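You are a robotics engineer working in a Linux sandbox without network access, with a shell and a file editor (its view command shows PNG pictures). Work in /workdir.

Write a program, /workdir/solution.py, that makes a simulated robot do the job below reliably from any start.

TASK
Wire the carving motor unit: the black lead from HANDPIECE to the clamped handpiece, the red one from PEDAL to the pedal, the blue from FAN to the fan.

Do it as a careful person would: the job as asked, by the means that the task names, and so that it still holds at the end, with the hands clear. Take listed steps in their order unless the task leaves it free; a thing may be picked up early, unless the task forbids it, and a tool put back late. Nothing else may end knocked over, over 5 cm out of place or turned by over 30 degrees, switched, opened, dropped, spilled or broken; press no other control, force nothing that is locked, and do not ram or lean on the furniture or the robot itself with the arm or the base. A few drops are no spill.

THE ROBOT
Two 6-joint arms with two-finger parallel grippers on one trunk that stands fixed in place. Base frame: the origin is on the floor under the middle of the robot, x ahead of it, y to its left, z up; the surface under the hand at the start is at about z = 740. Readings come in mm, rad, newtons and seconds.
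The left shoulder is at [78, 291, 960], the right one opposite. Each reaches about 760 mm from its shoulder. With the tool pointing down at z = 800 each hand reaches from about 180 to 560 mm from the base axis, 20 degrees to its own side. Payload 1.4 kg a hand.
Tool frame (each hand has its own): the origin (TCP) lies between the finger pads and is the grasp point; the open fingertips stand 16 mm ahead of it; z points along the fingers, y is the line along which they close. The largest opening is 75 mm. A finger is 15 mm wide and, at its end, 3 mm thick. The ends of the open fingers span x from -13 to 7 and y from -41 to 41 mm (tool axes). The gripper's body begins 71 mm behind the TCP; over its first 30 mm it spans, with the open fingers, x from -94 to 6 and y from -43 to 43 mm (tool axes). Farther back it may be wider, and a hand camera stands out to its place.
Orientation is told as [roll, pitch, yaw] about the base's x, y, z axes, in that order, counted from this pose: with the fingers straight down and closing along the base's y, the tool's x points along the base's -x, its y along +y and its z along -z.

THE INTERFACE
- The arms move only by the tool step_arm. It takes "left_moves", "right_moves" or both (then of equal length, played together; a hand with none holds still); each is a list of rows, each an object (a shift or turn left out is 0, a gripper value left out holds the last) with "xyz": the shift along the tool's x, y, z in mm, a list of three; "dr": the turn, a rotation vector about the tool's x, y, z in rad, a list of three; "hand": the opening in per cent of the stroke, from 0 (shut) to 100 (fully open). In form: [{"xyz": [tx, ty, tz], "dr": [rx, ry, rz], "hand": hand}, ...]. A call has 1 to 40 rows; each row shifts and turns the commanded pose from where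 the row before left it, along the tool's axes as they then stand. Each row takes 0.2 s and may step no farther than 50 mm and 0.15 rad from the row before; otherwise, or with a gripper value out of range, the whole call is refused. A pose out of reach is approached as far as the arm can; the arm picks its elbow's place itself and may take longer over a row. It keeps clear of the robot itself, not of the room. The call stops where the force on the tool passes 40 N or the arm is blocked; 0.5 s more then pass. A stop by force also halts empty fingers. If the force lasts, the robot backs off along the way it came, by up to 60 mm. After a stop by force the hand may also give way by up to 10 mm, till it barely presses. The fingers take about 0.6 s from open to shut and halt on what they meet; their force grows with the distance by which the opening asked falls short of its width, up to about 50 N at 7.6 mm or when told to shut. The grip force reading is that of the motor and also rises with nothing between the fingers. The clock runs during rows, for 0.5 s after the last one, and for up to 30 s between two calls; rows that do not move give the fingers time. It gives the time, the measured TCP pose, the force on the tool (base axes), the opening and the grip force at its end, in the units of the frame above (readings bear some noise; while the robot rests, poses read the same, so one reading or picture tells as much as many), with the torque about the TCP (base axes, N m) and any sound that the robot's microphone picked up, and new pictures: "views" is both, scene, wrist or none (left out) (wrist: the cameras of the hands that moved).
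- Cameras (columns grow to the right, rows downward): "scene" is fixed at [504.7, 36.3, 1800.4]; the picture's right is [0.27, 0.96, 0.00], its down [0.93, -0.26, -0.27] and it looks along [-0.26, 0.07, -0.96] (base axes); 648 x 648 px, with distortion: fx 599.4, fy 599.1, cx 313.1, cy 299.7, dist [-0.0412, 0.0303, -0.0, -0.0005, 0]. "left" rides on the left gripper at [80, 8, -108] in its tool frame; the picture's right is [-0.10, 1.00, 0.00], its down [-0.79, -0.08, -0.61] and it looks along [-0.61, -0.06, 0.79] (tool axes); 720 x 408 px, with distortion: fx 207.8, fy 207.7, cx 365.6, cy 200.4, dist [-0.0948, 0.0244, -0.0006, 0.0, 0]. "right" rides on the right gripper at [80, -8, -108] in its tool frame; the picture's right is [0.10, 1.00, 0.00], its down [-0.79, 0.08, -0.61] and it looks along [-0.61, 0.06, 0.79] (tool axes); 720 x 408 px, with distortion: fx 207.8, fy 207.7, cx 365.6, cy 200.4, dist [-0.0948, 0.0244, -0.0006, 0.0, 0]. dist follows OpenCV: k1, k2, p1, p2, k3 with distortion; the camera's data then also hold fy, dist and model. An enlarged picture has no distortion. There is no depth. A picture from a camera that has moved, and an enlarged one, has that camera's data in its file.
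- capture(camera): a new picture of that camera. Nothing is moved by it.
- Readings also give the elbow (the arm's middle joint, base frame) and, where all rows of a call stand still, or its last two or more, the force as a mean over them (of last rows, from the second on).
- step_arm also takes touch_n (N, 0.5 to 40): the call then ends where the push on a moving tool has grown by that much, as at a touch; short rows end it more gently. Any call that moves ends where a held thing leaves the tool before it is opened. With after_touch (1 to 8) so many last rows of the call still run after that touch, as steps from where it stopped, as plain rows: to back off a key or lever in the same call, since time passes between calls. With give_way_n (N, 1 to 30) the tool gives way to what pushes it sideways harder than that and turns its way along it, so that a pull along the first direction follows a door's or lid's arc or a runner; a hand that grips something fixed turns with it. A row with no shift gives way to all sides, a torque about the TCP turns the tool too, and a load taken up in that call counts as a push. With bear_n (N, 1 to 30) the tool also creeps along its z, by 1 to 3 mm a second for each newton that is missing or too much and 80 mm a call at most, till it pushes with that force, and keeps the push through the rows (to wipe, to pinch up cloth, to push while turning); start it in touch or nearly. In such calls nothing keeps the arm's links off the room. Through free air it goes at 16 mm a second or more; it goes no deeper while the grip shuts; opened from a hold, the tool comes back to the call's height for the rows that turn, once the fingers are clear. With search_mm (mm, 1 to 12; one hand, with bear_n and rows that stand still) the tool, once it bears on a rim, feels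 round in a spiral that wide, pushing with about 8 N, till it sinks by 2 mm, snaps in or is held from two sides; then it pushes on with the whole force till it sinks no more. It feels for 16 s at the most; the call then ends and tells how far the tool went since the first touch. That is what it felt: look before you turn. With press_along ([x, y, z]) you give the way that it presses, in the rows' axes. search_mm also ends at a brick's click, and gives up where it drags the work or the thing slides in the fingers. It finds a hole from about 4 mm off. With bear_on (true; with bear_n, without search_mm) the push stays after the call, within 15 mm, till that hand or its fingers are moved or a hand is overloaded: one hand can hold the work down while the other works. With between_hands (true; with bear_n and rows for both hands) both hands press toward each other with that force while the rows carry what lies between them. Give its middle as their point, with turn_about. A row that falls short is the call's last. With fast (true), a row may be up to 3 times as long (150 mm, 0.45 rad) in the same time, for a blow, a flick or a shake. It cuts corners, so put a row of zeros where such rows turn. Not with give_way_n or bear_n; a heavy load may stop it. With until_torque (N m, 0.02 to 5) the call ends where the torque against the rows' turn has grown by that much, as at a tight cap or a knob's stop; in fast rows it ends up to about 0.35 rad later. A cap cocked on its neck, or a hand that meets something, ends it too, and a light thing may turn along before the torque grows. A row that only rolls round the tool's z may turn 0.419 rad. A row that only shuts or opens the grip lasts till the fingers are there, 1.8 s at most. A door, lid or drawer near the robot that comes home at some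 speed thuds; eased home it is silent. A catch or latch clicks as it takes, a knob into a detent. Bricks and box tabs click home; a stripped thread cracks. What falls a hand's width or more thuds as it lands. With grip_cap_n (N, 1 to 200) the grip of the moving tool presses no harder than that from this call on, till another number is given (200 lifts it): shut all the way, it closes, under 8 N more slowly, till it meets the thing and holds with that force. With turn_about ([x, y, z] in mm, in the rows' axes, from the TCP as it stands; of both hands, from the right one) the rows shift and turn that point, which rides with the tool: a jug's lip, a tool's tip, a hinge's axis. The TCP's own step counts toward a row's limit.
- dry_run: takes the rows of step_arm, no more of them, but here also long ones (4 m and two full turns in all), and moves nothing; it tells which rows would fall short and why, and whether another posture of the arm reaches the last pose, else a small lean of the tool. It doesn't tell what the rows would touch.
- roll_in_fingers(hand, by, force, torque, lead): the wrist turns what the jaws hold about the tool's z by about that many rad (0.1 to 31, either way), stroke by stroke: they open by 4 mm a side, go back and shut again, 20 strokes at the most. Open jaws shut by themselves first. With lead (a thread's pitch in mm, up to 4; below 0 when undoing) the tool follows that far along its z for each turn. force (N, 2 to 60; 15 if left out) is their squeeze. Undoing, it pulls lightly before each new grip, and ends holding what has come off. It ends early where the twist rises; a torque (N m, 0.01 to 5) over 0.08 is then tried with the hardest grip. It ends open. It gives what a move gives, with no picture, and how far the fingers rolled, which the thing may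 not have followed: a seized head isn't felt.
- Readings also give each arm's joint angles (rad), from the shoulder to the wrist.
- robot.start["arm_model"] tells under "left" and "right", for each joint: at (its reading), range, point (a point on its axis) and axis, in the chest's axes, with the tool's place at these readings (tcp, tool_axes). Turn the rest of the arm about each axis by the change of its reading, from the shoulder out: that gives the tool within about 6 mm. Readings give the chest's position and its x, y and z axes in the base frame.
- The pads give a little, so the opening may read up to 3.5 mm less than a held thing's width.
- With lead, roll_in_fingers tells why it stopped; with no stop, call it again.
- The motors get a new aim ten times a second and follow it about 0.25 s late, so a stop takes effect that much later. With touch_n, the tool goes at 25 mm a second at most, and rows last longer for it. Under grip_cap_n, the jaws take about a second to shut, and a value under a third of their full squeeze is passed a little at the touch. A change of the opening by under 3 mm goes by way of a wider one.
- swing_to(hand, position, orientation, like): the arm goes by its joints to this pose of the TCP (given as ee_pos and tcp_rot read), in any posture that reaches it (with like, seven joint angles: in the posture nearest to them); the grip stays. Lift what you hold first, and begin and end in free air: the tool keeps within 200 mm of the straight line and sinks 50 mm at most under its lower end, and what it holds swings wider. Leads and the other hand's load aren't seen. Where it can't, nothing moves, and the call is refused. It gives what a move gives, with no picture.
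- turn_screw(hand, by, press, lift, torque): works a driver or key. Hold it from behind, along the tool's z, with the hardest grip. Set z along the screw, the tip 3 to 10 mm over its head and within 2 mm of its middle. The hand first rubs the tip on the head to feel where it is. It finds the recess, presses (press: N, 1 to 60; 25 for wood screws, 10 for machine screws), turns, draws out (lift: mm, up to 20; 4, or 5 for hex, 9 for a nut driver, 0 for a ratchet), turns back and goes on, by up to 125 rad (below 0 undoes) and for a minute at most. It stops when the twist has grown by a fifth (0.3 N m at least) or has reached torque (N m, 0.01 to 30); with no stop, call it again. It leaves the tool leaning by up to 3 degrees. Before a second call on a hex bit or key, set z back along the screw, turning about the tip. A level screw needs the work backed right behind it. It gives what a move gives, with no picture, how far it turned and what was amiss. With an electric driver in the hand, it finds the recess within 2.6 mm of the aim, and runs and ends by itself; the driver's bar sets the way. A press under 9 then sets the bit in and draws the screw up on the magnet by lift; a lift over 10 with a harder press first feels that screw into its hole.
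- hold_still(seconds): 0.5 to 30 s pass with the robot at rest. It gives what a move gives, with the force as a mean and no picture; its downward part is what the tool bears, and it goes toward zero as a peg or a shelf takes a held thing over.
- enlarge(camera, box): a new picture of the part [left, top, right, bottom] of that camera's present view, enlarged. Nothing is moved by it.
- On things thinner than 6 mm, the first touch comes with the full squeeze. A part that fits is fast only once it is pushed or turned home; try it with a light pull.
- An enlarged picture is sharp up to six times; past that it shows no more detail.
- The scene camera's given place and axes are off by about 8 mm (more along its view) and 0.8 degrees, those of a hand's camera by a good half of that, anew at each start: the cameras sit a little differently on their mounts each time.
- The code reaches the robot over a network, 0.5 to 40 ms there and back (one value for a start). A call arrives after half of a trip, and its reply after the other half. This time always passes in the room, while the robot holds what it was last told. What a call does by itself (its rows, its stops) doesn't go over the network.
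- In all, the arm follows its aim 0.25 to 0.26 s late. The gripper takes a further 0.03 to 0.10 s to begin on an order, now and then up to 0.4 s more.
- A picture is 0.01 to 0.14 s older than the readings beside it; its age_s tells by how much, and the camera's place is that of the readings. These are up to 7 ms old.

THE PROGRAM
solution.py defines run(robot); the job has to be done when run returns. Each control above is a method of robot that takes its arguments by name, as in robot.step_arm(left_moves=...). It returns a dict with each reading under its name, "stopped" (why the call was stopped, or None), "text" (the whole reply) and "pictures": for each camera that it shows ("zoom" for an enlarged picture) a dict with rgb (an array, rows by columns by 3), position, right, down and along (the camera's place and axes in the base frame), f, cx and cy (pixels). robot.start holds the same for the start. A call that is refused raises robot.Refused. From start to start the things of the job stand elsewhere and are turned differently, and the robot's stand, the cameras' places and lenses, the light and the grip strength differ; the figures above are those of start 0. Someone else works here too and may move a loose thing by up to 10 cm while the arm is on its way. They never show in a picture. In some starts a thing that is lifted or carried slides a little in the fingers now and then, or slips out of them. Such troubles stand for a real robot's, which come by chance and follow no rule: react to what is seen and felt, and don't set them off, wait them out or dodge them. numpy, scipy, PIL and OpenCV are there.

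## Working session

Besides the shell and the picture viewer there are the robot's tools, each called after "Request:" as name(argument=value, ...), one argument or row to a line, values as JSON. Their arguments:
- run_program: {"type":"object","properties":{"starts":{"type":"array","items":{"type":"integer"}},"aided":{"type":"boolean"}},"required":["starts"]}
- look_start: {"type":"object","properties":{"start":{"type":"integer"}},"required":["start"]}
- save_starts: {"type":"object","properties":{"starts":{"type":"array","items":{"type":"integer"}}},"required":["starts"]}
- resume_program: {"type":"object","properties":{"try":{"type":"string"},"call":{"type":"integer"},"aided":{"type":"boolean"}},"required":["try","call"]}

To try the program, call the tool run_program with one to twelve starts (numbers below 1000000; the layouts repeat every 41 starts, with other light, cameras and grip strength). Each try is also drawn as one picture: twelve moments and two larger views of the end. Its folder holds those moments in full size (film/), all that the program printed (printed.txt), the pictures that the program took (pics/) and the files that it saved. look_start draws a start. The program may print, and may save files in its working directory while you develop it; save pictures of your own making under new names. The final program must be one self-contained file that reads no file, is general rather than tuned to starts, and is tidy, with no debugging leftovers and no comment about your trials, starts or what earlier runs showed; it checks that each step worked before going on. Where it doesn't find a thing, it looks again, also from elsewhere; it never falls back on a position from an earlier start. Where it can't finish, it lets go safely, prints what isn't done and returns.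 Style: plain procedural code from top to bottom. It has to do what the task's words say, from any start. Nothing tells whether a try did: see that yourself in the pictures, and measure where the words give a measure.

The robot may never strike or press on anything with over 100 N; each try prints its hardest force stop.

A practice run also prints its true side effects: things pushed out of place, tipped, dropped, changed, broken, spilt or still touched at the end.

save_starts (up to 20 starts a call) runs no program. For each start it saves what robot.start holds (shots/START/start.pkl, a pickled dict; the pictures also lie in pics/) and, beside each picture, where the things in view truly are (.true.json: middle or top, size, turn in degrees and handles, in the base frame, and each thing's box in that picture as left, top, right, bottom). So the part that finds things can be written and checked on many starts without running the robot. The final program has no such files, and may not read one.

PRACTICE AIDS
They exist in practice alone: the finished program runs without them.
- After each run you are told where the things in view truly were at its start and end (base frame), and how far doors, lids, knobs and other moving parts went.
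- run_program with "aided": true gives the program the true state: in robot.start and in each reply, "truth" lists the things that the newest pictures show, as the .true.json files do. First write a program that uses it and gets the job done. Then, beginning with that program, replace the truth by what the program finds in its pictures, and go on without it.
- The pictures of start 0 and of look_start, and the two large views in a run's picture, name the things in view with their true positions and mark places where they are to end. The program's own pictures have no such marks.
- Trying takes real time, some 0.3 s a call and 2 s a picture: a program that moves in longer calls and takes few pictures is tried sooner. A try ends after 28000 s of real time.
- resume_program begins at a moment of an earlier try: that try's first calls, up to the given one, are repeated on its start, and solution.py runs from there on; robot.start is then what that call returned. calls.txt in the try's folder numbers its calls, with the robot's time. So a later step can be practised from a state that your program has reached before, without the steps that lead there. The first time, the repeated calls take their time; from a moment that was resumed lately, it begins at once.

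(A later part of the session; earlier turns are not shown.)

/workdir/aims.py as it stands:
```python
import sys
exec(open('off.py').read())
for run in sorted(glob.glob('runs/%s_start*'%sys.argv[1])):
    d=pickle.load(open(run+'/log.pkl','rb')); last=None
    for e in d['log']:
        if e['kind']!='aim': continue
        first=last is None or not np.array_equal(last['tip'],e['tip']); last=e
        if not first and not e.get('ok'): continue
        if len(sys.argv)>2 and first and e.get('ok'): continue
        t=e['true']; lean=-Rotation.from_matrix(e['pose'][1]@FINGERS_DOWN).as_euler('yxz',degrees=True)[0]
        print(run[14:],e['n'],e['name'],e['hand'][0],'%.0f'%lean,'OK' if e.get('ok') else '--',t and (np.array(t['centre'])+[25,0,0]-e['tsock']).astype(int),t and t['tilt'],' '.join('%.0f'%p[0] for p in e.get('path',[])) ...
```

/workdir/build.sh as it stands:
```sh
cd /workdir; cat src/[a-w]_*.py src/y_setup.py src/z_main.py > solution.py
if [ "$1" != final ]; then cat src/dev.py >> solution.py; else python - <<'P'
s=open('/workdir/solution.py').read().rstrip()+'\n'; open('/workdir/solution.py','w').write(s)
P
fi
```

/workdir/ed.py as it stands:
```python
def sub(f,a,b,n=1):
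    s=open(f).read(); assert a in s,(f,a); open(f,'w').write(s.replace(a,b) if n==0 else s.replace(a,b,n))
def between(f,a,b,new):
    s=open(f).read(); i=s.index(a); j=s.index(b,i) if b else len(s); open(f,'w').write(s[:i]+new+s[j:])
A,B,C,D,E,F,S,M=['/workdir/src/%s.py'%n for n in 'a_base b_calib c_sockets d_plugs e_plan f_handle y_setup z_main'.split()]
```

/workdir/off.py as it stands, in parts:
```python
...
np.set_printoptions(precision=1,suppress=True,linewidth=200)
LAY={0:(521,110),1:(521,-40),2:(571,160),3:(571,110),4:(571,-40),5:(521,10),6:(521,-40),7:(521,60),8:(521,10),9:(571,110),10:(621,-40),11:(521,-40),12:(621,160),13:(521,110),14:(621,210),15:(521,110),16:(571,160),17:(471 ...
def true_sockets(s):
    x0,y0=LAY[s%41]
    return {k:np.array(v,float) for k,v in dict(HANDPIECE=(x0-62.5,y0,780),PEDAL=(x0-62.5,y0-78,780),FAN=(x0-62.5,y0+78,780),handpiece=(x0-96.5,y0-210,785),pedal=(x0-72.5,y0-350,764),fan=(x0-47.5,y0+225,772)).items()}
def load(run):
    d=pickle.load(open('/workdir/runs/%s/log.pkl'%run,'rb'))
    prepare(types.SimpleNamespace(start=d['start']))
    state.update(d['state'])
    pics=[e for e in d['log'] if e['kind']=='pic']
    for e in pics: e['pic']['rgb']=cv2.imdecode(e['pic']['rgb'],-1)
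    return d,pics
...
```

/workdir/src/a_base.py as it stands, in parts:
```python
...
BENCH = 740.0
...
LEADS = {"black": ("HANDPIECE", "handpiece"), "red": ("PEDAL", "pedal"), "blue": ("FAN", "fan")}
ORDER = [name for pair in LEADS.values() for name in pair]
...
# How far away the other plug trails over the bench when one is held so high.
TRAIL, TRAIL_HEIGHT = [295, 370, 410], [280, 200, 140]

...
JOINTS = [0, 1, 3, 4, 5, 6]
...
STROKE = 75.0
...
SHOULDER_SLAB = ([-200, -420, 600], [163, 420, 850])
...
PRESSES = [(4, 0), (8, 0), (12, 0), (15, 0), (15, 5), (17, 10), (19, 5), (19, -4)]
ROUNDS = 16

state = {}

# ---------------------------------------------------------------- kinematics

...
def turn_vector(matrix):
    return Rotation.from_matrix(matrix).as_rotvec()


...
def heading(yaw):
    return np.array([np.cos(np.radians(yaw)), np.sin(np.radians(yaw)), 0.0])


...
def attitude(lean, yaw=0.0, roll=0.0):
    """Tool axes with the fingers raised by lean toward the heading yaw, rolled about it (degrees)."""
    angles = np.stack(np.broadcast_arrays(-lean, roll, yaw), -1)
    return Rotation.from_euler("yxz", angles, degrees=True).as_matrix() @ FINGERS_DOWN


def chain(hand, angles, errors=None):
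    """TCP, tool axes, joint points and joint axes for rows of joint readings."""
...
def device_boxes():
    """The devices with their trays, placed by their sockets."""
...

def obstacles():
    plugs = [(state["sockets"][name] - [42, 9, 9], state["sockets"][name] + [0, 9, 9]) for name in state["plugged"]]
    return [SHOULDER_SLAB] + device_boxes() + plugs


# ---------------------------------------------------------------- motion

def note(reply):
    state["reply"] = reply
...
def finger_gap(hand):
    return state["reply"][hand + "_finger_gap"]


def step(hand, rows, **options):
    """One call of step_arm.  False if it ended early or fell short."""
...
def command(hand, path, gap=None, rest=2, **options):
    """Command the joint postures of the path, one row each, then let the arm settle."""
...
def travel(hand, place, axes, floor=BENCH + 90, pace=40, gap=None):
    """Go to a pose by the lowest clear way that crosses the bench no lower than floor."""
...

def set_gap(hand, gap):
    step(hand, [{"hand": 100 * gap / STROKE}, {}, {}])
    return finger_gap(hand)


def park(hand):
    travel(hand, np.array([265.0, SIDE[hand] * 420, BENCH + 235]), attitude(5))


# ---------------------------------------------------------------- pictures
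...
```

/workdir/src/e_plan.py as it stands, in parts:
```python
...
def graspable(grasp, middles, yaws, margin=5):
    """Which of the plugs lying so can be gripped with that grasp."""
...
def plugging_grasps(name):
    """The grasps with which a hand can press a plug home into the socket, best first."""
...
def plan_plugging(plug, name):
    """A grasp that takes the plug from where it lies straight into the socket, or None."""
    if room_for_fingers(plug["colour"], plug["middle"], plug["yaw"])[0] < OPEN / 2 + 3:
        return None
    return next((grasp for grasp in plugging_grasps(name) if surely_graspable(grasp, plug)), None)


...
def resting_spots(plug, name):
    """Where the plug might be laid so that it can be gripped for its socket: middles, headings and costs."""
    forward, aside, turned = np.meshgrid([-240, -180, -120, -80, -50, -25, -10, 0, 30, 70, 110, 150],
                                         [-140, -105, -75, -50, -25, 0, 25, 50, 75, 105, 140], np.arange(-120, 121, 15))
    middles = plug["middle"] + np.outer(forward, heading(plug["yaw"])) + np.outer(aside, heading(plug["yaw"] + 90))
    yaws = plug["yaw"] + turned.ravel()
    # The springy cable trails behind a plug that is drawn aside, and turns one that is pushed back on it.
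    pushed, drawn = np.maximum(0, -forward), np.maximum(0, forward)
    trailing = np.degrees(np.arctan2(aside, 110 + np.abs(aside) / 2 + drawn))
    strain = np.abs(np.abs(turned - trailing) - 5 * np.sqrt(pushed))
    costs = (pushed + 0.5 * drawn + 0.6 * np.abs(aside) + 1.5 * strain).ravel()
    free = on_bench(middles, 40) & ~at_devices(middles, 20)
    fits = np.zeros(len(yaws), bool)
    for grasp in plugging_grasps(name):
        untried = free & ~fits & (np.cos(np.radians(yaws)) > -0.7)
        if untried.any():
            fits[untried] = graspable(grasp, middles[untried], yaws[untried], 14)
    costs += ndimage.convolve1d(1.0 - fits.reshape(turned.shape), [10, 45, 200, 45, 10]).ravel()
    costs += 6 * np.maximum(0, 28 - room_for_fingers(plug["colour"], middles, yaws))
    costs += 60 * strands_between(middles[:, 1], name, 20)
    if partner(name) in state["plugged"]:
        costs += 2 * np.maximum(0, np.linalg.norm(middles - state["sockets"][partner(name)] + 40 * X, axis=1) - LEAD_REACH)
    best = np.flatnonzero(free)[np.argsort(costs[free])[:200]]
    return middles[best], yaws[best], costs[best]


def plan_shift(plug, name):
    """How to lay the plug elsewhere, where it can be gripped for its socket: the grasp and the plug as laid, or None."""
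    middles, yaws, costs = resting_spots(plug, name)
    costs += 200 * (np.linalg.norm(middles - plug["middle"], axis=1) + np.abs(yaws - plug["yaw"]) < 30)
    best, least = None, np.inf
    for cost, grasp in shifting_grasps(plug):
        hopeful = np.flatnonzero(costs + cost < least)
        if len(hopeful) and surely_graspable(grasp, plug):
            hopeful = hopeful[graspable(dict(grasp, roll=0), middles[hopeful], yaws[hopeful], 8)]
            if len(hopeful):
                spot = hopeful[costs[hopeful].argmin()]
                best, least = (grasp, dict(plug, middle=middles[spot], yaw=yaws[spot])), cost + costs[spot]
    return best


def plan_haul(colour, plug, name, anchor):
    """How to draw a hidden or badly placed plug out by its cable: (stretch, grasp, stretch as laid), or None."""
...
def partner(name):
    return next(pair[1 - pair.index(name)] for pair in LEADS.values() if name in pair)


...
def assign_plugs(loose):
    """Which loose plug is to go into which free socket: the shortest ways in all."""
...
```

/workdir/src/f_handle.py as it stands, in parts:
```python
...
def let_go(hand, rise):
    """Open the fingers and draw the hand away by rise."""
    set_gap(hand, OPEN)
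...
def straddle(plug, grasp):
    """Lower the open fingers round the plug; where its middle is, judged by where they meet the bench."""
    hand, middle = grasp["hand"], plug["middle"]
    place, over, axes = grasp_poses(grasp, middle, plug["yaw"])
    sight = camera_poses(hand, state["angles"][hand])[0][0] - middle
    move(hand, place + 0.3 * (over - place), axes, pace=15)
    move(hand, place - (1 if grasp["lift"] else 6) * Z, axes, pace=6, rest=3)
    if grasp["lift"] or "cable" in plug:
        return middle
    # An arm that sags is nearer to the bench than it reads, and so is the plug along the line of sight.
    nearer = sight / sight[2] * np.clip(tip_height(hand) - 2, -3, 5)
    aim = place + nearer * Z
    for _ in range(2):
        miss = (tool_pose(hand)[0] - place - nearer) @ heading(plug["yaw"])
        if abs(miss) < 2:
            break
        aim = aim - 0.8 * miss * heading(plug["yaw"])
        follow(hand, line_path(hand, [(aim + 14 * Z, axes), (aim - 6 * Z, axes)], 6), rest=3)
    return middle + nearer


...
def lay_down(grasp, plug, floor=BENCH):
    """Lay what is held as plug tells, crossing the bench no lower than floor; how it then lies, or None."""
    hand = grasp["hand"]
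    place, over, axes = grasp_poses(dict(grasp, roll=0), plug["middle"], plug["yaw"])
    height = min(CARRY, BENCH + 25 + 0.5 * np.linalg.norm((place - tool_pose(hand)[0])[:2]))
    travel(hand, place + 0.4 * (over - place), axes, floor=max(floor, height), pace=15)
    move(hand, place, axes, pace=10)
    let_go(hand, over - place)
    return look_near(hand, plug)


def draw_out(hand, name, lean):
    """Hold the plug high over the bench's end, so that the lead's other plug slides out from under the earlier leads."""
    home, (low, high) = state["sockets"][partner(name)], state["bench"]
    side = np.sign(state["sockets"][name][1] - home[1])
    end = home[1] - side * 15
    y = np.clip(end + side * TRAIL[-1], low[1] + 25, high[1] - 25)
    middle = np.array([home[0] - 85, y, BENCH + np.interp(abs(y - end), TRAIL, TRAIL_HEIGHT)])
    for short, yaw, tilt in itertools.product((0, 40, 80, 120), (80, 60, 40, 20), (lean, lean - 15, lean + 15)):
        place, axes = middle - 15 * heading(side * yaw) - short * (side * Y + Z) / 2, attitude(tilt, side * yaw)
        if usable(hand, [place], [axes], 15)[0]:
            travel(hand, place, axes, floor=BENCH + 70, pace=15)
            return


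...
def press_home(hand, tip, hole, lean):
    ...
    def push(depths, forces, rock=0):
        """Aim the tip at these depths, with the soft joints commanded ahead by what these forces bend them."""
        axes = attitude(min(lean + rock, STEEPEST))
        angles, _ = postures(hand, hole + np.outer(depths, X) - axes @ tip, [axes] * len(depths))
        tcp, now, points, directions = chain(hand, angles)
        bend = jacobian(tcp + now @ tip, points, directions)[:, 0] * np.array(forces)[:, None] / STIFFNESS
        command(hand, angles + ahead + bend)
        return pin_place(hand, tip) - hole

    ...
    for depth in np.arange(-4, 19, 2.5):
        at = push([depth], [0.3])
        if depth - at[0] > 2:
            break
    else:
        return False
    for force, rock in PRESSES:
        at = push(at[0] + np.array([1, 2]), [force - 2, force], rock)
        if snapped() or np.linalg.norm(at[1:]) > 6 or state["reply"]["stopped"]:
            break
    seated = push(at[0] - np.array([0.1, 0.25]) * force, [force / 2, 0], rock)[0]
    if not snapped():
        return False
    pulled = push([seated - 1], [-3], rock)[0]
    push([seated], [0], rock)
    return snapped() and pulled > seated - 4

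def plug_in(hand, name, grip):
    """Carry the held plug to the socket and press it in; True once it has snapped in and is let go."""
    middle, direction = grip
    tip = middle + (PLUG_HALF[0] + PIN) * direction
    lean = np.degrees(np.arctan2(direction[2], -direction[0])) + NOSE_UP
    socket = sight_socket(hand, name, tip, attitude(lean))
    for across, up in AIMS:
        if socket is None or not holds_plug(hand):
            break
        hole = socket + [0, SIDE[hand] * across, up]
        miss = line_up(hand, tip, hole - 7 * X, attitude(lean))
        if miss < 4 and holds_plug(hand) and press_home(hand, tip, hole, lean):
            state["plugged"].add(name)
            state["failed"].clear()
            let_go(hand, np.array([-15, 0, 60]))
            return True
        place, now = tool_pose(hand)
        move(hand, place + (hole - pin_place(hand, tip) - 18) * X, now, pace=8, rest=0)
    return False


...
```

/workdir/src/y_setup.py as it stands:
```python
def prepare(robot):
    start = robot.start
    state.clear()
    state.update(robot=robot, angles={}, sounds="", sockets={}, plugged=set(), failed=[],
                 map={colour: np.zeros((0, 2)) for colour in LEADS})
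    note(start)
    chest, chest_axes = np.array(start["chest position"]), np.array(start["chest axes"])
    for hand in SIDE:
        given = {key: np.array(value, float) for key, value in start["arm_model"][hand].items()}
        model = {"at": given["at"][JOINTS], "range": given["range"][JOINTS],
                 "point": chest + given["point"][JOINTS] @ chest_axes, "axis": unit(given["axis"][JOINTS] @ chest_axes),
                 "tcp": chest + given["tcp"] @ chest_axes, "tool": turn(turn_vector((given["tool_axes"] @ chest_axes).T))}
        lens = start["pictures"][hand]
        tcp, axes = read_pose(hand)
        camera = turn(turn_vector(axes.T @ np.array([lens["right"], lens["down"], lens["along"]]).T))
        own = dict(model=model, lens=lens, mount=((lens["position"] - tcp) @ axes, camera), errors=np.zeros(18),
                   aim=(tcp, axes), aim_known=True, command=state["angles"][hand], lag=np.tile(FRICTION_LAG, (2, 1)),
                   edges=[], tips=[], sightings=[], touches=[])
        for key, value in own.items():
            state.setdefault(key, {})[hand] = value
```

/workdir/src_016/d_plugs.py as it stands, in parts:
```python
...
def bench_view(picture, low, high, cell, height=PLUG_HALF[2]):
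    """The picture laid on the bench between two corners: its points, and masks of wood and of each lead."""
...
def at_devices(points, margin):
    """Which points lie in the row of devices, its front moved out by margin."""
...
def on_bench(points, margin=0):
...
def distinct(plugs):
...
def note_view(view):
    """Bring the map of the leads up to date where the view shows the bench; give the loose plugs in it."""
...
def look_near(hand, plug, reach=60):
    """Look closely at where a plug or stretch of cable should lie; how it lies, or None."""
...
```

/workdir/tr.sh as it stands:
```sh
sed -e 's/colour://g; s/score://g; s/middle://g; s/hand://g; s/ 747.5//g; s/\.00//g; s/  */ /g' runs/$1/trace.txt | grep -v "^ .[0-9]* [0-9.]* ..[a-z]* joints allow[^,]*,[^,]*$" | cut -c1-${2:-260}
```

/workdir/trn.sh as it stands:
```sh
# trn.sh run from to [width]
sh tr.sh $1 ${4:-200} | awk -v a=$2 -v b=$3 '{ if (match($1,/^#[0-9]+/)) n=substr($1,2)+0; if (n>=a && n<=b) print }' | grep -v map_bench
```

```bash
cd /workdir && sh trn.sh 017_start1 84 91; echo; sh trn.sh 017_start14 98 123; echo;  sh trn.sh 017_start4 252 264; echo; sh trn.sh 017_start0 85 112
```

```text
#84 t=138 next_socket() -> handpiece
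#84 t=138 plan_shift(handpiece) -> ({left,lean:15,ahead:3.50,roll:0,flip:0,lift:4}, {black,0.77,[ 313.7 -151.1 ],yaw:-55.50})
#87 t=146 look_near(left) -> {black,0.84,[ 316.5 -181.1 ],yaw:-87}
 true [313.0, -160.0, 747.0] 90 err [ 3.5 -21.1 0.5]
#87 t=146 pick() -> None
 grasp ['left', 15, 3.5, 0, 0, 4.0]
#91 t=152 next_socket() -> handpiece
#91 t=152 plan_shift(handpiece) -> ({left,lean:30,ahead:5,roll:0,flip:0,lift:4}, {black,0.78,[ 312.7 -151.1 ],yaw:-55.50})

#98 t=160 next_socket() -> HANDPIECE
#98 t=160 plan_shift(HANDPIECE) -> ({left,lean:15,ahead:12.50,roll:0,flip:0,lift:4}, {black,0.77,[482.6 295.4],yaw:51})
#101 t=168 look_near(left) -> {black,0.78,[406.6 305.6],yaw:82.50}
 true [415.0, 306.0, 747.0] 90 err [-8.4 -0.4 0.5]
#103 t=173 straddle() -> [406.6 305.6]
#104 t=174 set_gap(left) -> 0
 pose ([402.4 291.6 771.9], att[-15. 1. 82.]) tip z 14.5
#105 t=176 set_gap(left) -> 28
 pose ([401.5 292.8 773.7], att[-15. 1. 82.]) tip z 16.3
#106 t=178 pick() -> None
 grasp ['left', 15, 12.5, 0, 0, 4.0]
#110 t=185 next_socket() -> HANDPIECE
#110 t=185 plan_shift(HANDPIECE) -> ({left,lean:30,ahead:10,roll:0,flip:0,lift:4}, {black,0.81,[486.9 290.5],yaw:48})
#113 t=193 look_near(left) -> {black,0.72,[411.6 305.1],yaw:82.50}
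 true [420.0, 306.0, 747.0] 90 err [-8.4 -0.9 0.5]
#115 t=198 straddle() -> [411.6 305.1]
#116 t=199 set_gap(left) -> 0
 pose ([418.7 297.1 772.3], att[-32. -2. 82.]) tip z 14.7
 #117 200.6 ["left hand out of reach, approached as far as the arm can: row 1 (row 1: the arm can't take that pose from this posture; short by 0.0 mm and 0.052 rad)"]
#117 t=201 set_gap(left) -> 28
 pose ([419.5 297.6 773.9], att[-32. -2. 82.]) tip z 16.3
#118 t=203 pick() -> None
 grasp ['left', 30, 10.0, 0, 0, 4.0]
#123 t=210 next_socket() -> HANDPIECE
#123 t=210 plan_shift(HANDPIECE) -> ({left,lean:45,ahead:6.50,roll:0,flip:0,lift:4}, {black,0.80,[500. 287.7],yaw:45})

#252 t=428 next_socket() -> FAN
#252 t=428 plan_shift(FAN) -> ({left,lean:45,ahead:6.50,roll:24,flip:0,lift:1}, {blue,0.74,[442.3 13.1],yaw:21})
#255 t=434 look_near(left) -> {blue,0.66,[451.3 -44.3],yaw:-22.50}
 true [451.0, -44.0, 747.0] 90 err [ 0.3 -0.3 0.5]
#257 t=439 straddle() -> [451.3 -44.3]
#258 t=440 set_gap(left) -> 0
 pose ([450.4 -48.1 759. ], att[-46. 24. -12.]) tip z 0.6
#259 t=442 set_gap(left) -> 26.20
 pose ([452. -38.2 764.3], att[-47. 27. -10.]) tip z 5.9
#260 t=444 pick() -> None
 grasp ['left', 45, 6.5, 24, 0, 1.0]
#264 t=449 next_socket() -> FAN
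#264 t=449 plan_shift(FAN) -> ({right,lean:45,ahead:6.50,roll:-12,flip:0,lift:2.50}, {blue,0.80,[448.5 11.2],yaw:13.50})

#85 t=142 next_socket() -> HANDPIECE
#85 t=142 plan_shift(HANDPIECE) -> ({right,lean:45,ahead:6.50,roll:-12,flip:0,lift:2.50}, {black,0.78,[414.9 179.9],yaw:43.50})
#88 t=150 look_near(right) -> {black,0.91,[414.2 196.4],yaw:90}
 true [420.0, 187.0, 747.0] 90 err [-5.8 9.4 0.5]
#90 t=155 straddle() -> [414.2 196.4]
#91 t=157 set_gap(right) -> 14.10
 pose ([413.6 192.5 766.8], att[-46. -12. 90.]) tip z 9.0
#92 t=158 pick() -> ([ 6. 0. 11.3], [-0.7 0. 0.7])
 grasp ['right', 45, 6.5, -12, 0, 2.5]
#95 t=164 set_gap(right) -> 27.90
 pose ([412. 175.9 762.6], att[-46. 0. 43.]) tip z 6.4
#97 t=166 look_near(right) -> {black,0.77,[415.4 170.9],yaw:-117}
 true [414.0, 174.0, 747.0] 90 err [ 1.4 -3.1 0.5]
#101 t=172 next_socket() -> HANDPIECE
#104 t=179 look_near(left) -> {black,0.88,[412.2 174.4],yaw:54}
 true [414.0, 174.0, 747.0] 90 err [-1.8 0.4 0.5]
#106 t=184 straddle() -> [412. 174.2 747.6]
#107 t=185 set_gap(left) -> 14.10
 pose ([403.7 160.5 758.2], att[-44. -0. 54.]) tip z 1.8
#108 t=187 pick() -> ([-4. 0. 19.], [-0.7 0. 0.7])
 grasp ['left', 44, 15, 0, 0, 0]
#112 t=192 sight_socket(left, HANDPIECE) -> [458. 110.7 780.4]
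```

```bash
cd /workdir && cat > t29.py <<'EOF'
exec(open('off.py').read())
for run in sys.argv[1:]:
    d,pics=load(run)
    for e in d['log']:
        if e['kind']=='call' and e['name']=='step_arm':
            h='left' if 'left_moves' in e['args'] else 'right'; r=e['reply']; F=np.array(r[h+'_contact_force'])
            if ('straddle' in e['stack'] or 'set_gap' in e['stack']) and np.linalg.norm(F)>22 or r['stopped'] and 'force' in r['stopped']:
                q=np.array(r[h+'_joint angles'])[JOINTS]; tcp,ax,pts,_=chain(h,q,e['errors'][h]); c=chain(h,e['command'][h],e['errors'][h])[0][0]
                print(run[9:],e['n'],e['stack'][-5:-3],h[0],F.round(),'tcp',tcp[0].round(),'cmd',(c-tcp[0]).round(),'q',np.array2string(q,precision=2))
EOF
python t29.py 017_start0 017_start10 017_start14 017_start17 017_start8 | tr -s ' '
```

```text
0 293 ['move', 'follow'] l [-2. 1. 4.] tcp [341. 136. 758.] cmd [ 6. -3. -10.] q [ 0.49 0.4 2.67 -0.68 1.48 -0.01]
0 294 ['straddle', 'follow'] l [-12. 8. 23.] tcp [350. 130. 757.] cmd [ 6. -3. -7.] q [ 0.49 0.43 2.65 -0.72 1.48 -0.01]
0 295 ['straddle', 'follow'] l [-3. 2. 6.] tcp [345. 134. 758.] cmd [ -1. 3. -13.] q [ 0.49 0.41 2.67 -0.71 1.48 -0.01]
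10 178 ['g', 'pick'] r [-2. -1. 2.] tcp [440. -96. 758.] cmd [-12. -4. -22.] q [ 0.44 0.59 2.26 -0.51 1.36 -0.17]
10 281 ['move', 'follow'] r [-15. -8. 21.] tcp [ 420. -139. 757.] cmd [ 8. 7. -5.] q [ 0.47 0.53 2.47 -0.71 1.68 0.14]
10 283 ['straddle', 'follow'] r [-2. -1. 6.] tcp [ 425. -137. 757.] cmd [ -2. 3. -12.] q [ 0.46 0.55 2.45 -0.72 1.68 0.14]
14 322 ['straddle', 'follow'] l [-2. 2. 4.] tcp [438. 235. 758.] cmd [ 1. -1. -13.] q [ 0.07 0.53 2.39 -0.49 1.25 -0.37]
14 324 ['g', 'pick'] l [ 0. -0. 3.] tcp [435. 237. 758.] cmd [ -9. -0. -18.] q [ 0.06 0.52 2.41 -0.51 1.23 -0.38]
14 427 ['move', 'follow'] l [-16. 2. 22.] tcp [437. 256. 757.] cmd [12. 0. -7.] q [ 0.08 0.53 2.49 -0.7 1.45 -0.12]
14 428 ['straddle', 'follow'] l [-3. 0. 4.] tcp [446. 255. 758.] cmd [ 9. -1. -9.] q [ 0.08 0.54 2.46 -0.7 1.45 -0.12]
17 281 ['move', 'follow'] l [-0. -1. 1.] tcp [324. 439. 758.] cmd [ -4. -3. -10.] q [-0.17 0.42 2.54 -0.2 2.36 1.13]
```

```bash
cd /workdir && python aims.py 017 | tr -s ' ' | cut -c1-110; grep -h -A2 "straddle" runs/017_*/trace.txt | grep -A1 "> 1[34]" | grep -o "att\[.*" | grep -E "att\[-(2[6-8]|3[5-8]|4[3-9]|1[89])" | awk '{print $NF}' | sort -n | tr '\n' ' '
```

```text
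0 66 handpiece r 20 OK [-8 0 -1] 93 -1 1 2 3 3 6 9 12 17 13 10 12 [3. 4.]
0 116 HANDPIECE l 46 OK [-5 1 0] 92 -3 -2 -2 -1 2 4 10 7 5 7 [3. 2.]
0 158 pedal r 40 OK [-5 1 2] 92 -2 1 1 2 2 3 6 10 14 11 11 11 [1. 2.]
0 203 PEDAL l 50 OK [-6 0 0] 94 -3 0 1 1 3 6 8 12 9 7 9 [3. 2.]
0 236 fan l 52 OK [-12 1 0] 101 -3 0 5 6 7 7 7 8 9 11 12 15 16 16 20 16 16 16 [3. 4.]
0 302 FAN l 46 OK [-8 0 2] 92 -5 -2 1 3 4 6 7 10 15 13 12 13 [2. 2.]
1 66 HANDPIECE r 47 OK [-6 0 0] 93 -2 0 0 1 3 5 8 12 8 7 8 [2. 2.]
1 118 handpiece r 20 OK [-11 1 -1] 94 -2 1 4 5 4 4 6 9 13 19 15 13 14 [2. 3.]
1 152 pedal r 38 OK [-10 1 1] 92 -5 -2 2 5 7 7 8 9 11 14 17 17 16 16 17 [1. 3.]
1 200 PEDAL r 48 OK [-8 -1 2] 93 -2 -2 2 4 4 5 6 8 10 12 16 12 11 13 [3. 3.]
1 247 fan l 47 OK [0 0 1] 93 -3 -1 1 0 2 4 6 8 12 9 8 7 [3. 2.]
1 294 FAN l 47 OK [-6 0 0] 93 -2 1 2 2 2 4 7 9 15 11 9 11 [3. 2.]
10 65 HANDPIECE r 47 OK [-5 -1 1] 93 -3 1 0 2 1 3 5 8 13 10 8 10 [4. 3.]
10 107 handpiece r 38 OK [-4 -1 1] 91 -2 -1 -1 -0 3 7 9 8 8 8 [1. 2.]
10 139 pedal r 30 OK [-9 -1 1] 92 -0 1 4 4 5 6 7 9 13 19 15 14 15 [3. 2.]
10 185 PEDAL r 46 -- [-80 29 -33] 90 -3 0 2 6 7 10 13 15 17 17 [1. 3.]
10 292 PEDAL r 50 OK [-9 1 1] 93 -2 1 3 4 4 5 6 8 11 15 13 12 13 [3. 3.]
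10 341 fan l 53 OK [ 0 1 -1] 93 -3 -0 -0 1 2 4 6 8 12 8 8 8 [3. 3.]
10 386 FAN l 48 OK [-1 0 -1] 92 -2 -0 0 2 3 3 6 9 14 10 9 10 [4. 2.]
14 64 handpiece l 38 -- [-4 -2 0] 92 -1 -1 -0 0 2 4 8 5 [6. 3.]
14 77 handpiece l 38 OK [-2 -1 2] 92 -2 -1 -1 -0 0 3 3 5 5 9 14 8 5 8 [6. 3.]
14 146 HANDPIECE l 48 -- [-3 -2 2] 90 -3 -1 -0 -0 1 2 3 4 3 4 4 5 -0 [2. 6.]
14 162 HANDPIECE l 48 OK [-4 -1 3] 90 -2 -1 -0 0 1 3 5 7 9 8 8 8 [4. 4.]
14 208 pedal r 30 OK [-1 2 -2] 91 -2 -0 -1 -0 1 5 8 13 9 8 9 [3. 4.]
14 253 PEDAL l 52 OK [-5 0 2] 91 -3 -0 2 3 4 5 7 10 14 11 10 11 [4. 2.]
14 287 fan l 51 OK [0 3 2] 93 -2 -2 -2 0 2 4 6 9 6 5 6 [3. 3.]
14 331 FAN l 46 -- [-81 -7 -33] 90 -2 -0 4 8 9 10 14 17 19 21 [2. 3.]
14 437 FAN l 50 OK [-10 0 1] 92 -3 -0 1 4 5 5 7 8 11 13 17 13 13 13 [3. 3.]
17 65 handpiece r 20 OK [-6 2 -2] 93 -5 -1 2 2 3 5 8 11 16 12 10 12 [4. 2.]
17 109 HANDPIECE r 47 -- [-14 -2 3] 93 -3 -1 2 4 7 9 9 10 11 12 13 14 14 14 16 16 9 [5. 3.]
17 173 HANDPIECE r 47 OK [-14 -3 3] 93 -2 -1 2 5 7 9 9 11 12 14 15 18 22 16 14 15 [7. 2.]
17 210 pedal r 30 OK [-13 3 1] 93 -1 -0 5 6 6 7 8 9 10 14 16 16 15 17 [2. 2.]
17 257 PEDAL l 48 OK [-5 1 -1] 92 -3 0 3 3 5 5 7 9 15 13 11 12 [2. 2.]
17 290 fan l 50 OK [-10 1 3] 92 -6 -1 2 4 5 5 6 9 12 15 17 13 12 14 [3. 3.]
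19 68 HANDPIECE r 47 OK [-10 1 2] 96 -3 0 3 4 6 6 8 12 15 17 19 12 10 12 [4. 3.]
19 128 handpiece r 21 OK [-8 2 1] 92 -3 -0 2 3 3 6 9 12 17 13 11 12 [4. 1.]
19 172 pedal r 30 -- [-5 1 0] 92 -4 -0 2 3 2 4 6 10 8 8 [1. 2.]
19 236 pedal r 30 OK [-6 0 -4] 92 -1 0 2 2 2 4 7 14 10 10 10 [2. 4.]
19 283 PEDAL l 48 OK [-3 0 0] 91 -2 -1 2 3 4 6 9 11 15 12 10 11 [4. 2.]
19 327 fan l 53 -- [0 1 2] 94 -4 -2 -1 -1 0 1 4 4 0 [4. 4.]
19 341 fan l 53 OK [-2 2 5] 94 -5 -1 -1 -0 0 2 2 3 9 8 8 8 [2. 6.]
4 65 HANDPIECE r 47 OK [-4 0 1] 96 -4 -1 -1 -1 0 3 6 10 7 5 8 [3. 4.]
4 108 handpiece r 39 OK [-5 -1 1] 93 -3 -0 1 1 3 6 8 11 11 10 10 10 [1. 2.]
4 142 pedal r 38 OK [-6 0 0] 93 -3 0 3 3 4 5 6 9 12 17 13 13 14 [3. 2.]
4 188 PEDAL r 47 OK [-4 0 2] 92 -4 -1 -1 -1 1 4 6 11 7 6 8 [3. 2.]
4 234 fan l 52 OK [ 0 0 -2] 91 -3 -1 -1 -1 1 2 4 8 5 4 5 [1. 3.]
4 287 FAN r 47 OK [-9 1 2] 92 -3 -1 2 4 4 5 9 11 16 12 10 12 [5. 2.]
8 64 handpiece r 29 OK [-10 2 0] 92 -3 -1 3 5 6 6 7 9 14 19 15 13 15 [2. 2.]
8 110 HANDPIECE r 47 OK [-3 1 0] 93 -1 -0 -1 1 2 4 6 11 8 5 8 [3. 2.]
8 143 pedal r 51 OK [-10 -2 1] 92 -2 1 4 5 5 6 7 10 13 18 14 14 15 [3. 2.]
8 192 PEDAL r 47 OK [-8 1 0] 93 -3 -1 3 2 3 4 6 9 14 11 10 11 [3. 2.]
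8 235 fan l 52 OK [-5 0 1] 93 -2 -1 -0 1 2 4 6 11 8 7 7 [2. 2.]
8 280 FAN l 47 OK [-1 -1 2] 93 -4 -4 -3 0 3 8 5 4 5 [2. 2.]
-0.9 0.2 0.4 0.6 0.6 0.7 0.8 0.9 1.1 1.2 1.2 1.2 1.3 1.3 1.3 1.5 1.5 1.6 1.6 1.7 1.7 1.8 1.9 2.0 2.0 2.1 2.1 2.3 2.3 2.4 2.4 2.4 2.5 2.6 2.8 2.8 3.8 4.0 4.5 4.6 4.7 5.5 5.6 5.6 5.7 5.8 6.6 7.5 9.0 9.4 10.8 
```

```bash
cd /workdir && cat > t30.py <<'EOF'
exec(open('off.py').read())
rows=[]
for run in sorted(glob.glob('runs/%s_*'%sys.argv[1])):
    d,pics=load(run[5:]); prev=None
    for e in d['log']:
        if e['kind']=='call' and e['name']=='step_arm':
            h='left' if 'left_moves' in e['args'] else 'right'; r=e['reply']; F=np.array(r[h+'_contact_force'])
            q=np.array(r[h+'_joint angles'])[JOINTS]; tcp,ax,pts,_=chain(h,q,np.zeros(18))
            if 'push' in e['stack']:
                c,ca,_,_=chain(h,e['command'][h],np.zeros(18))
                rows.append((np.linalg.norm(c-tcp),np.linalg.norm(turn_vector(ca[0]@ax[0].T)),np.abs(e['command'][h]-q).max(),np.linalg.norm(tcp-prev),F[0],bool(r['stopped']),'snap' in str(r.get('heard')),run[14:],e['n']))
            prev=tcp
rows.sort(reverse=True)
for i,r in enumerate(rows):
    if i<22 or r[5]: print('%.1f %.3f %.3f mv%.1f F%.0f'%r[:5],'BLOCK'*r[5],'snap'*r[6],*r[7:])
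print('snap at',sorted(int(r[0]) for r in rows if r[6]))
print('snap F',sorted(int(-r[4]) for r in rows if r[6]))
EOF
python t30.py 017; sh trn.sh 017_start19 164 250 130| grep -v "^#.*line_up\|press_home"
```

```text
138.5 0.419 0.250 mv7.3 F-27  snap 0 252
131.1 0.431 0.296 mv7.2 F-23   14 159
123.9 0.419 0.313 mv0.6 F-24   0 251
121.4 0.440 0.360 mv7.5 F-1 BLOCK  19 232
121.4 0.401 0.283 mv2.8 F1 BLOCK  19 182
119.9 0.379 0.237 mv1.1 F-29   14 158
118.5 0.387 0.271 mv2.0 F1 BLOCK  19 215
117.9 0.392 0.277 mv2.7 F0 BLOCK snap 17 222
114.9 0.411 0.333 mv6.3 F-0 BLOCK  19 199
114.3 0.373 0.266 mv1.0 F-17   19 198
114.2 0.368 0.259 mv1.2 F-17   19 230
113.9 0.381 0.275 mv6.1 F-15  snap 1 129
113.4 0.359 0.245 mv4.3 F-16  snap 0 168
113.2 0.389 0.209 mv5.7 F-22   17 146
112.3 0.363 0.258 mv2.5 F0 BLOCK snap 10 115
112.3 0.385 0.209 mv5.2 F-23   17 167
111.0 0.377 0.219 mv5.2 F-22  snap 14 89
110.7 0.360 0.262 mv2.5 F-16   4 117
110.6 0.400 0.336 mv2.6 F-15   19 231
110.4 0.352 0.234 mv3.0 F-14   1 164
109.9 0.383 0.208 mv5.8 F-24   17 126
109.5 0.387 0.315 mv0.8 F-22   0 250
107.9 0.388 0.327 mv3.8 F-1 BLOCK snap 4 118
107.4 0.375 0.290 mv3.8 F-1 BLOCK snap 1 165
97.7 0.324 0.224 mv2.2 F1 BLOCK  19 336
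94.7 0.343 0.286 mv4.1 F-0 BLOCK snap 14 172
88.4 0.322 0.264 mv8.7 F-2 BLOCK snap 19 351
snap at [61, 76, 76, 77, 77, 80, 81, 82, 83, 83, 84, 85, 86, 86, 87, 87, 88, 89, 89, 90, 90, 91, 92, 92, 93, 93, 94, 94, 96, 98, 99, 99, 100, 102, 104, 106, 107, 107, 107, 109, 111, 112, 113, 113, 117, 138]
snap F [0, 0, 0, 0, 0, 1, 10, 11, 11, 11, 12, 12, 12, 13, 13, 13, 13, 14, 14, 14, 14, 14, 15, 15, 15, 15, 15, 15, 15, 15, 15, 15, 15, 15, 17, 17, 17, 17, 17, 17, 18, 18, 18, 21, 22, 27]
#164 t=273 set_gap(right) -> 14.20
 pose ([ 332.4 -201.3 758.7], att[-28. -0. -75.]) tip z 1.3
#165 t=274 pick() -> ([-9.8 0. 18.6], [-0.9 -0. 0.5])
 grasp ['right', 27, 18, 0, 0, 0]
#166 t=278 draw_out(right, pedal) -> None
 pose ([ 315.1 -333.3 906. ], att[-27. 0. -80.]) tip z 148.6
#170 t=284 sight_socket(right, pedal) -> [ 393.7 -242.1 764.2]
 true tip [-5.5 1. 0. ] 92 model [-5.1 -0.3 0. ]
 #182 302.3 ['stopped in row 4 (right hand): the arm was blocked; the commanded pose is now the measured one']
 path -4.1,-0,-0 -0.2,1,2 1.7,0,1 2.9,-0,-0 2.3,-0,-2 4.5,-1,-0 5.5,-1,-0 9.7,-0,2 7.7,0,-1 7.6,1,-1
 true tip [-4.5 2. 3. ] 93 model [-3.4 0.4 4.3]
 #199 329.7 ['stopped in row 4 (right hand): the arm was blocked; the commanded pose is now the measured one']
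 path -3.2,0,0 1.8,0,2 1.4,-1,1 1.6,-2,-0 2.3,-2,-1 3.4,-2,-1 4.7,-2,0 6.0,-2,1 6.9,-2,1 3.3,-1,-2 0.6,0,-4
 true tip [-5.5 4. -1. ] 93 model [-4.3 3.2 -0.5]
 #215 355.4 ['stopped in row 4 (right hand): the arm was blocked; the commanded pose is now the measured one']
 path -3.2,-0,-0 0.8,-0,2 2.3,0,1 3.5,-0,-0 3.7,-3,-2 4.6,-3,-1 7.3,-3,-0 9.6,-4,0 7.8,-4,-2 7.8,-1,-1
 true tip [-3.5 -5. -1. ] 92 model [-3.4 -6.1 -1. ]
 #232 382.8 ['stopped in row 4 (right hand): the arm was blocked; the commanded pose is now the measured one']
 path -2.6,-2,-1 -1.4,-1,-0 0.7,-1,1 0.5,-1,0 1.8,-0,1 3.2,-1,2 6.1,-1,4 7.1,-1,4 7.2,-1,3 8.4,3,-0 6.1,3,-0
 true tip [-6.5 0. -4. ] 92 model [-5.8 -0.7 -3.6]
 #245 401.2 ['heard: snap']
 path -1.0,-1,1 0.3,-1,2 1.6,-1,2 1.6,-1,1 2.0,-2,1 3.9,-2,2 7.3,-2,3 13.6,-1,4* 10.3,-1,2 9.8,-1,1 10.4,-1,2
#249 t=406 set_gap(right) -> 28.10
 pose ([ 361.6 -244.9 773.4], att[-29. -0. -0.]) tip z 16.0
```

```bash
cd /workdir && cat > t31.py <<'EOF'
exec(open('off.py').read())
for run in sorted(glob.glob('runs/%s_*'%sys.argv[1])):
    d=pickle.load(open(run+'/log.pkl','rb')); T=true_sockets(int(run.split('start')[1])); H={n:[] for n in T}
    for e in d['log']:
        if e['kind']=='pic' and e['truth']:
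            for t in e['truth']:
                if t['name'].endswith('plug'):
                    for n,s in T.items():
                        v=np.array(t['centre'])-s+[15,0,0]
                        if np.abs(v).max()<8 and (not H[n] or H[n][-1][1]!=(v[0],t['tilt'])): H[n].append((e['n'],(v[0],t['tilt']))); last=t
    print(run[14:],' | '.join(n+' '+' '.join('%.1f/%d'%v for _,v in h) for n,h in H.items()))
print(last)
EOF
python t31.py 017; python maps.py 2 1 017.4:1-8
```

```text
0 HANDPIECE -0.5/91 -0.5/92 | PEDAL -0.5/93 -0.5/91 -0.5/92 | FAN 0.5/92 | handpiece 0.5/92 | pedal 1.5/90 | fan -0.5/94 -0.5/93
1 HANDPIECE 0.5/91 0.5/90 | PEDAL -0.5/96 -0.5/94 -0.5/93 | FAN 0.5/92 | handpiece 0.5/93 | pedal 0.5/95 0.5/94 0.5/93 | fan -0.5/95 -0.5/94 -0.5/93
10 HANDPIECE 0.5/92 -0.5/90 -0.5/93 -0.5/94 0.5/93 | PEDAL 0.5/91 | FAN 0.5/92 | handpiece 0.5/91 | pedal 1.5/91 | fan -0.5/95 -0.5/94 -0.5/93
14 HANDPIECE  | PEDAL  | FAN  | handpiece  | pedal  | fan 
17 HANDPIECE -1.5/94 -1.5/88 -1.5/89 | PEDAL 0.5/92 | FAN  | handpiece 0.5/93 0.5/92 | pedal 0.5/93 | fan -0.5/96 -0.5/94 -0.5/93 -0.5/92
19 HANDPIECE -0.5/94 -0.5/93 -0.5/90 -1.5/94 -1.5/93 | PEDAL 0.5/90 | FAN  | handpiece 1.5/91 | pedal -0.5/91 | fan 0.5/94 0.5/93
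4 HANDPIECE -0.5/94 -0.5/93 -2.5/89 | PEDAL -0.5/92 | FAN 0.5/91 | handpiece 0.5/96 0.5/94 | pedal 0.5/92 | fan -1.5/90 -1.5/91
8 HANDPIECE -0.5/93 -0.5/91 -0.5/88 -0.5/89 -0.5/90 -0.5/88 -0.5/89 | PEDAL -0.5/92 | FAN -0.5/92 | handpiece 1.5/91 1.5/89 1.5/90 | pedal 0.5/91 | fan -0.5/92
{'name': 'black plug', 'centre': [443.0, 9.0, 780.0], 'size': [15.0, 15.0, 50.0], 'yaw': 109.0, 'tilt': 89, 'foot_top_z': [772.0, 789.0]}
```

View /workdir/tmp/m.png

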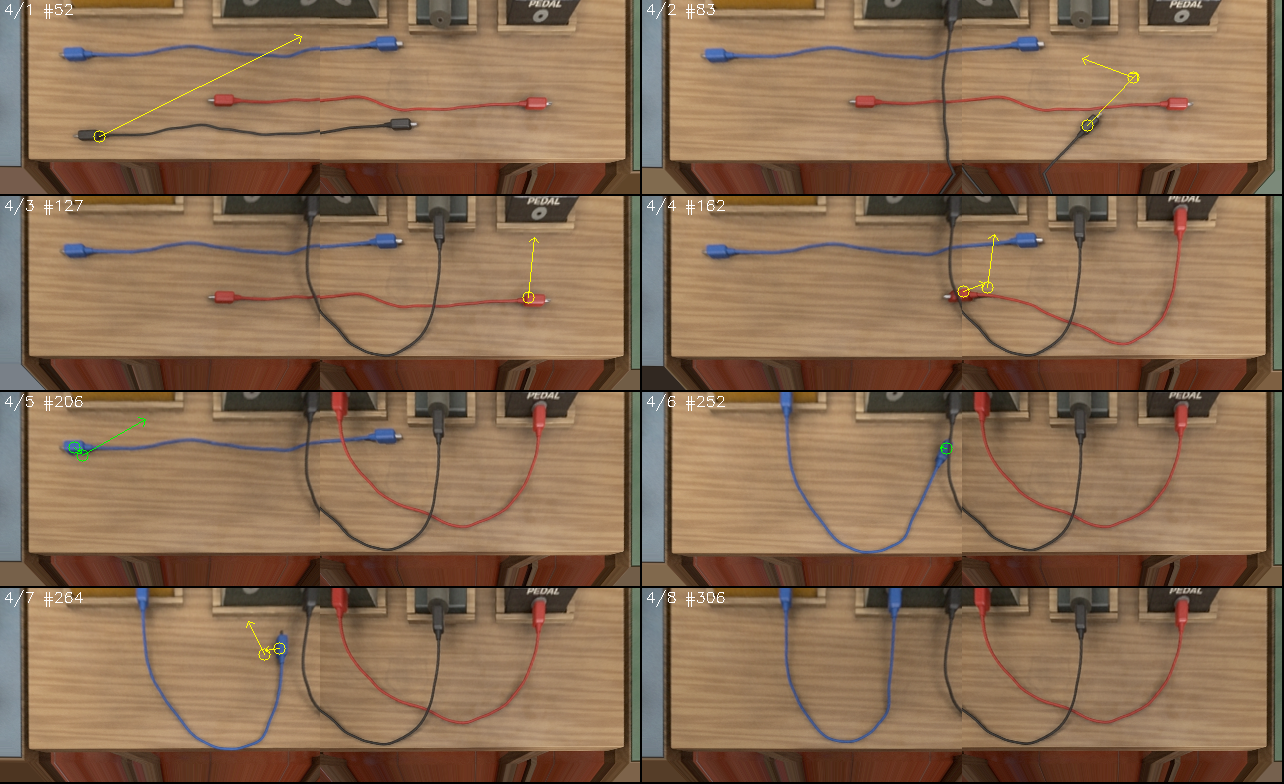

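```bash
cd /workdir && grep -c pop runs/017_*/trace.txt | tr '\n' ' '; sed -i 's/14:(621,210)/14:(621,160)/' off.py; cat > e2.py <<'EOF'
exec(open('ed.py').read())
between(A,'def obstacles','# ------','''def obstacles():
    """What the hands keep clear of: the robot's shelf, the devices, and the plugs in them with their raised cable ends."""
    filled = [state["sockets"][name] for name in state["plugged"]]
    return ([SHOULDER_SLAB] + device_boxes() + [(at - [42, 9, 9], at + [0, 9, 9]) for at in filled]
            + [(at - [85, 6, 50], at + [0, 6, 0]) for at in filled])


''')
between(A,'def set_gap','def park','''def set_gap(hand, gap):
    for _ in range(3):
        step(hand, [{"hand": 100 * gap / STROKE}, {}, {}])
        if not state["reply"]["stopped"]:
            break
    return finger_gap(hand)


''')
sub(A,'[295, 370, 410], [280, 200, 140]','[260, 295, 370, 410], [310, 280, 200, 140]')
between(E,'    forward, aside, turned =','    costs += 6 *','''    forward, aside, turned = np.meshgrid([-240, -180, -120, -80, -50, -30, -15, 0, 20, 40, 60, 80, 100, 120, 140, 170],
                                         [-140, -110, -85, -65, -45, -22, 0, 22, 45, 65, 85, 110, 140], np.arange(-120, 121, 15))
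    middles = plug["middle"] + np.outer(forward, heading(plug["yaw"])) + np.outer(aside, heading(plug["yaw"] + 90))
    yaws = plug["yaw"] + turned.ravel()
    # The springy cable trails behind a plug that is drawn aside; pushed back, it bows and turns the plug to the devices.
    pushed, drawn = np.maximum(0, -forward), np.maximum(0, forward)
    trailing = np.degrees(np.arctan2(aside, 110 + np.abs(aside) / 2 + drawn))
    strain = turned - trailing + np.clip(plug["yaw"] + trailing, -5.5 * np.sqrt(pushed), 5.5 * np.sqrt(pushed))
    costs = (pushed + 0.4 * drawn + 0.6 * np.abs(aside) + strain ** 2 / 8).ravel()
    free = on_bench(middles, 40) & ~at_devices(middles, 18)
    fits, roomy = np.zeros((2, len(yaws)), bool)
    for grasp, (good, margin) in itertools.product(plugging_grasps(name), ((fits, 8), (roomy, 17))):
        untried = free & ~good & (costs < 500) & (np.cos(np.radians(yaws)) > -0.7)
        if untried.any():
            good[untried] = graspable(grasp, middles[untried], yaws[untried], margin)
    costs += ndimage.convolve1d(1.0 - fits.reshape(turned.shape), [10, 45, 300, 45, 10]).ravel() + 50 * ~roomy
    for laid in state["laid"]:
        costs += 150 * (np.linalg.norm(middles - laid["middle"], axis=1) + np.abs(yaws - laid["yaw"]) < 30)
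''')
between(E,'    middles, yaws, costs = resting_spots(plug, name)\n    costs += 200','    best, least','''    state["laid"].append(plug)
    middles, yaws, costs = resting_spots(plug, name)
''')
sub(S,'failed=[],','failed=[], laid=[],')
sub(F,'            state["failed"].clear()\n','            state.update(failed=[], laid=[])\n')
sub(F,'''    let_go(hand, over - place)
    return look_near(hand, plug)''','''    let_go(hand, over - place)
    state["laid"].append(plug)
    seen = look_near(hand, plug)
    return seen if seen and heading(seen["yaw"]) @ heading(plug["yaw"]) > 0 else None''')
sub(F,'(1 if grasp["lift"] else 6) * Z','(1 if grasp["lift"] else 4) * Z')
sub(F,'[(aim + 14 * Z, axes), (aim - 6 * Z, axes)]','[(aim + 14 * Z, axes), (aim - 2 * Z, axes)]')
sub(F,'command(hand, angles + ahead + bend)','command(hand, angles + ahead + bend, rest=1 if forces[-1] > 10 else 2)')
sub(F,'''np.linalg.norm(at[1:]) > 6 or state["reply"]["stopped"]:''','''np.linalg.norm(at[1:]) > 4 + force / 4 or "force" in str(state["reply"]["stopped"]):''')
sub(F,'end = home[1] - side * 15','end = home[1] + side * 35')
sub(F,'''            travel(hand, place, axes, floor=BENCH + 70, pace=15)
''','''            travel(hand, place, axes, floor=BENCH + 70, pace=15)
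            travel(hand, np.r_[state["sockets"][name][:2] - [70, 0], place[2]], attitude(lean), pace=20)
''')
sub(A,'ROUNDS = 16','ROUNDS = 18')
EOF
python e2.py; python - <<'EOF'
import pickle
d=pickle.load(open('/workdir/runs/017_start10/log.pkl','rb'))
print({e['reply']['stopped'] for e in d['log'] if e['kind']=='call' and e['name']=='step_arm'})
EOF
cat > t32.py <<'EOF'
exec(open('off.py').read())
for a in sys.argv[1:]:
  run,ks=a.split(':'); d,pics=load('%s_start%s'%tuple(run.split('.')))
  for k in map(int,ks.split(',')):
    M=[e for e in pics if e['by']=='map_bench']; P=[]
    state.update(map={c:np.zeros((0,2)) for c in LEADS},failed=[],laid=[])
    for e in M[2*k:2*k+2]:
        state.update(errors=e['errors'],sockets=e['sockets'],plugged=e['plugged'])
        S=np.array(list(state['sockets'].values())); low,high=S.min(0)-[260,220,0],S.max(0)+[0,260,0]
        P+=note_view(bench_view(e['pic'],low,high,1))
    A=assign_plugs({c:distinct([p for p in P if p['colour']==c])[:len(set(pair)-state['plugged'])] for c,pair in LEADS.items()})
    for n in [n for n in ORDER if n in A][:6 if k==1 else 1]:
        p=A[n]; state['laid']=[]
        if plan_plugging(p,n): continue
        t=time.time(); r=plan_shift(p,n)
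        print(run,k,n,p['middle'][:2].round(),p['yaw'],r and (list(r[0].values()),r[1]['middle'][:2].round().tolist(),float(r[1]['yaw'])),'%.1fs'%(time.time()-t))
        if r is None: r=plan_haul(p['colour'],p,n,state['sockets'][partner(n)]); print('   haul',r and (r[0]['middle'],list(r[1].values()),r[2]['middle']))
EOF
python t32.py 017.17:2,4,6,7,10,11 017.19:1,2,5,7,11 017.4:1,4,6 017.0:1
```

```text
runs/017_start0/trace.txt:0 runs/017_start1/trace.txt:0 runs/017_start10/trace.txt:0 runs/017_start14/trace.txt:0 runs/017_start17/trace.txt:0 runs/017_start19/trace.txt:0 runs/017_start4/trace.txt:0 runs/017_start8/trace.txt:0 {None, 'stopped in row 4 (right hand): the arm was blocked; the commanded pose is now the measured one', 'stopped in row 7 (right hand): the force on the tool passed its limit at 40 N (the readings are from after the stop); the commanded pose is now the measured one', 'stopped in row 1 (right hand): the force on the tool passed its limit at 40 N (the readings are from after the stop); the commanded pose is now the measured one'}
017.17 2 HANDPIECE [264. 174.] 94.5 (['right', 15, 3.5, 0, 0, 4.0], [240.0, 192.0], 109.5) 1.3s
017.17 4 PEDAL [362.  84.] 51.0 None 2.0s
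   haul (array([339.1,  58. , 747.5]), ['left', 35, 0, 0, 0, 0], array([305.4,  21.1, 747.5]))
017.17 6 FAN [238. 108.] -48.0 (['left', 0, 2.0, 0, 0, 4.0], [275.0, 34.0], -78.0) 2.9s
017.17 7 FAN [242.  96.] -57.0 (['left', 0, 2.0, 0, 0, 4.0], [247.0, 4.0], -87.0) 3.0s
017.17 10 FAN [312. 255.] -15.0 (['left', 15, 3.5, 0, 0, 4.0], [309.0, 167.0], -60.0) 1.8s
017.17 11 FAN [290. 182.] -34.5 (['left', 15, 3.5, -12, 0, 2.5], [318.0, 189.0], -49.5) 2.5s
017.19 1 handpiece [ 251. -239.] -93.0 (['left', 30, 5.0, 0, 0, 4.0], [316.0, -243.0], -63.0) 0.7s
017.19 1 pedal [ 366. -224.] -87.0 (['right', 15, 3.5, 12, 0, 2.5], [342.0, -195.0], -57.0) 0.8s
017.19 1 fan [377. 350.] 78.0 (['left', 45, 6.5, -12, 0, 2.5], [374.0, 335.0], 48.0) 0.9s
017.19 2 handpiece [ 254. -230.] -63.0 (['right', 15, 3.5, 0, 0, 4.0], [292.0, -256.0], -63.0) 0.8s
017.19 5 PEDAL [311.  84.] 64.5 (['right', 45, 11.5, 0, 0, 4.0], [363.0, 42.0], 19.5) 1.7s
017.19 7 FAN [292. 109.] -30.0 (['right', 0, 2.0, 0, 180, 4.0], [287.0, 60.0], -60.0) 2.7s
017.19 11 FAN [303. 237.] -15.0 (['left', 15, 3.5, -12, 0, 2.5], [286.0, 174.0], -60.0) 2.5s
017.4 1 handpiece [ 348. -192.] -88.5 (['left', 30, 5.0, 0, 0, 4.0], [413.0, -190.0], -58.5) 1.5s
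017.4 1 FAN [ 471. -166.] -85.5 (['right', 15, 3.5, 12, 0, 2.5], [448.0, -153.0], -70.5) 1.1s
017.4 1 fan [453. 296.] 91.5 (['left', 30, 5.0, -12, 0, 2.5], [455.0, 246.0], 46.5) 1.1s
017.4 4 PEDAL [387. -70.] 90.0 (['right', 15, 12.5, 0, 0, 4.0], [387.0, -120.0], 45.0) 1.4s
017.4 6 FAN [445. -43.] -24.0 None 2.8s
   haul (array([366.7, -17.4, 747.5]), ['left', 15, 0, 0, 0, 0], array([339.8,  89.3, 747.5]))
017.0 1 HANDPIECE [415. 213.] 85.5 (['right', 45, 6.5, -12, 0, 2.5], [414.0, 198.0], 55.5) 1.5s
017.0 1 pedal [ 282. -248.] -94.5 (['right', 0, 2.0, 0, 0, 4.0], [301.0, -290.0], -79.5) 1.1s
017.0 1 FAN [421.   2.] -72.0 (['left', 15, 3.5, 12, 0, 2.5], [355.0, -4.0], -72.0) 1.0s
```

```bash
cd /workdir && sh build.sh
```

```text
(no output)
```

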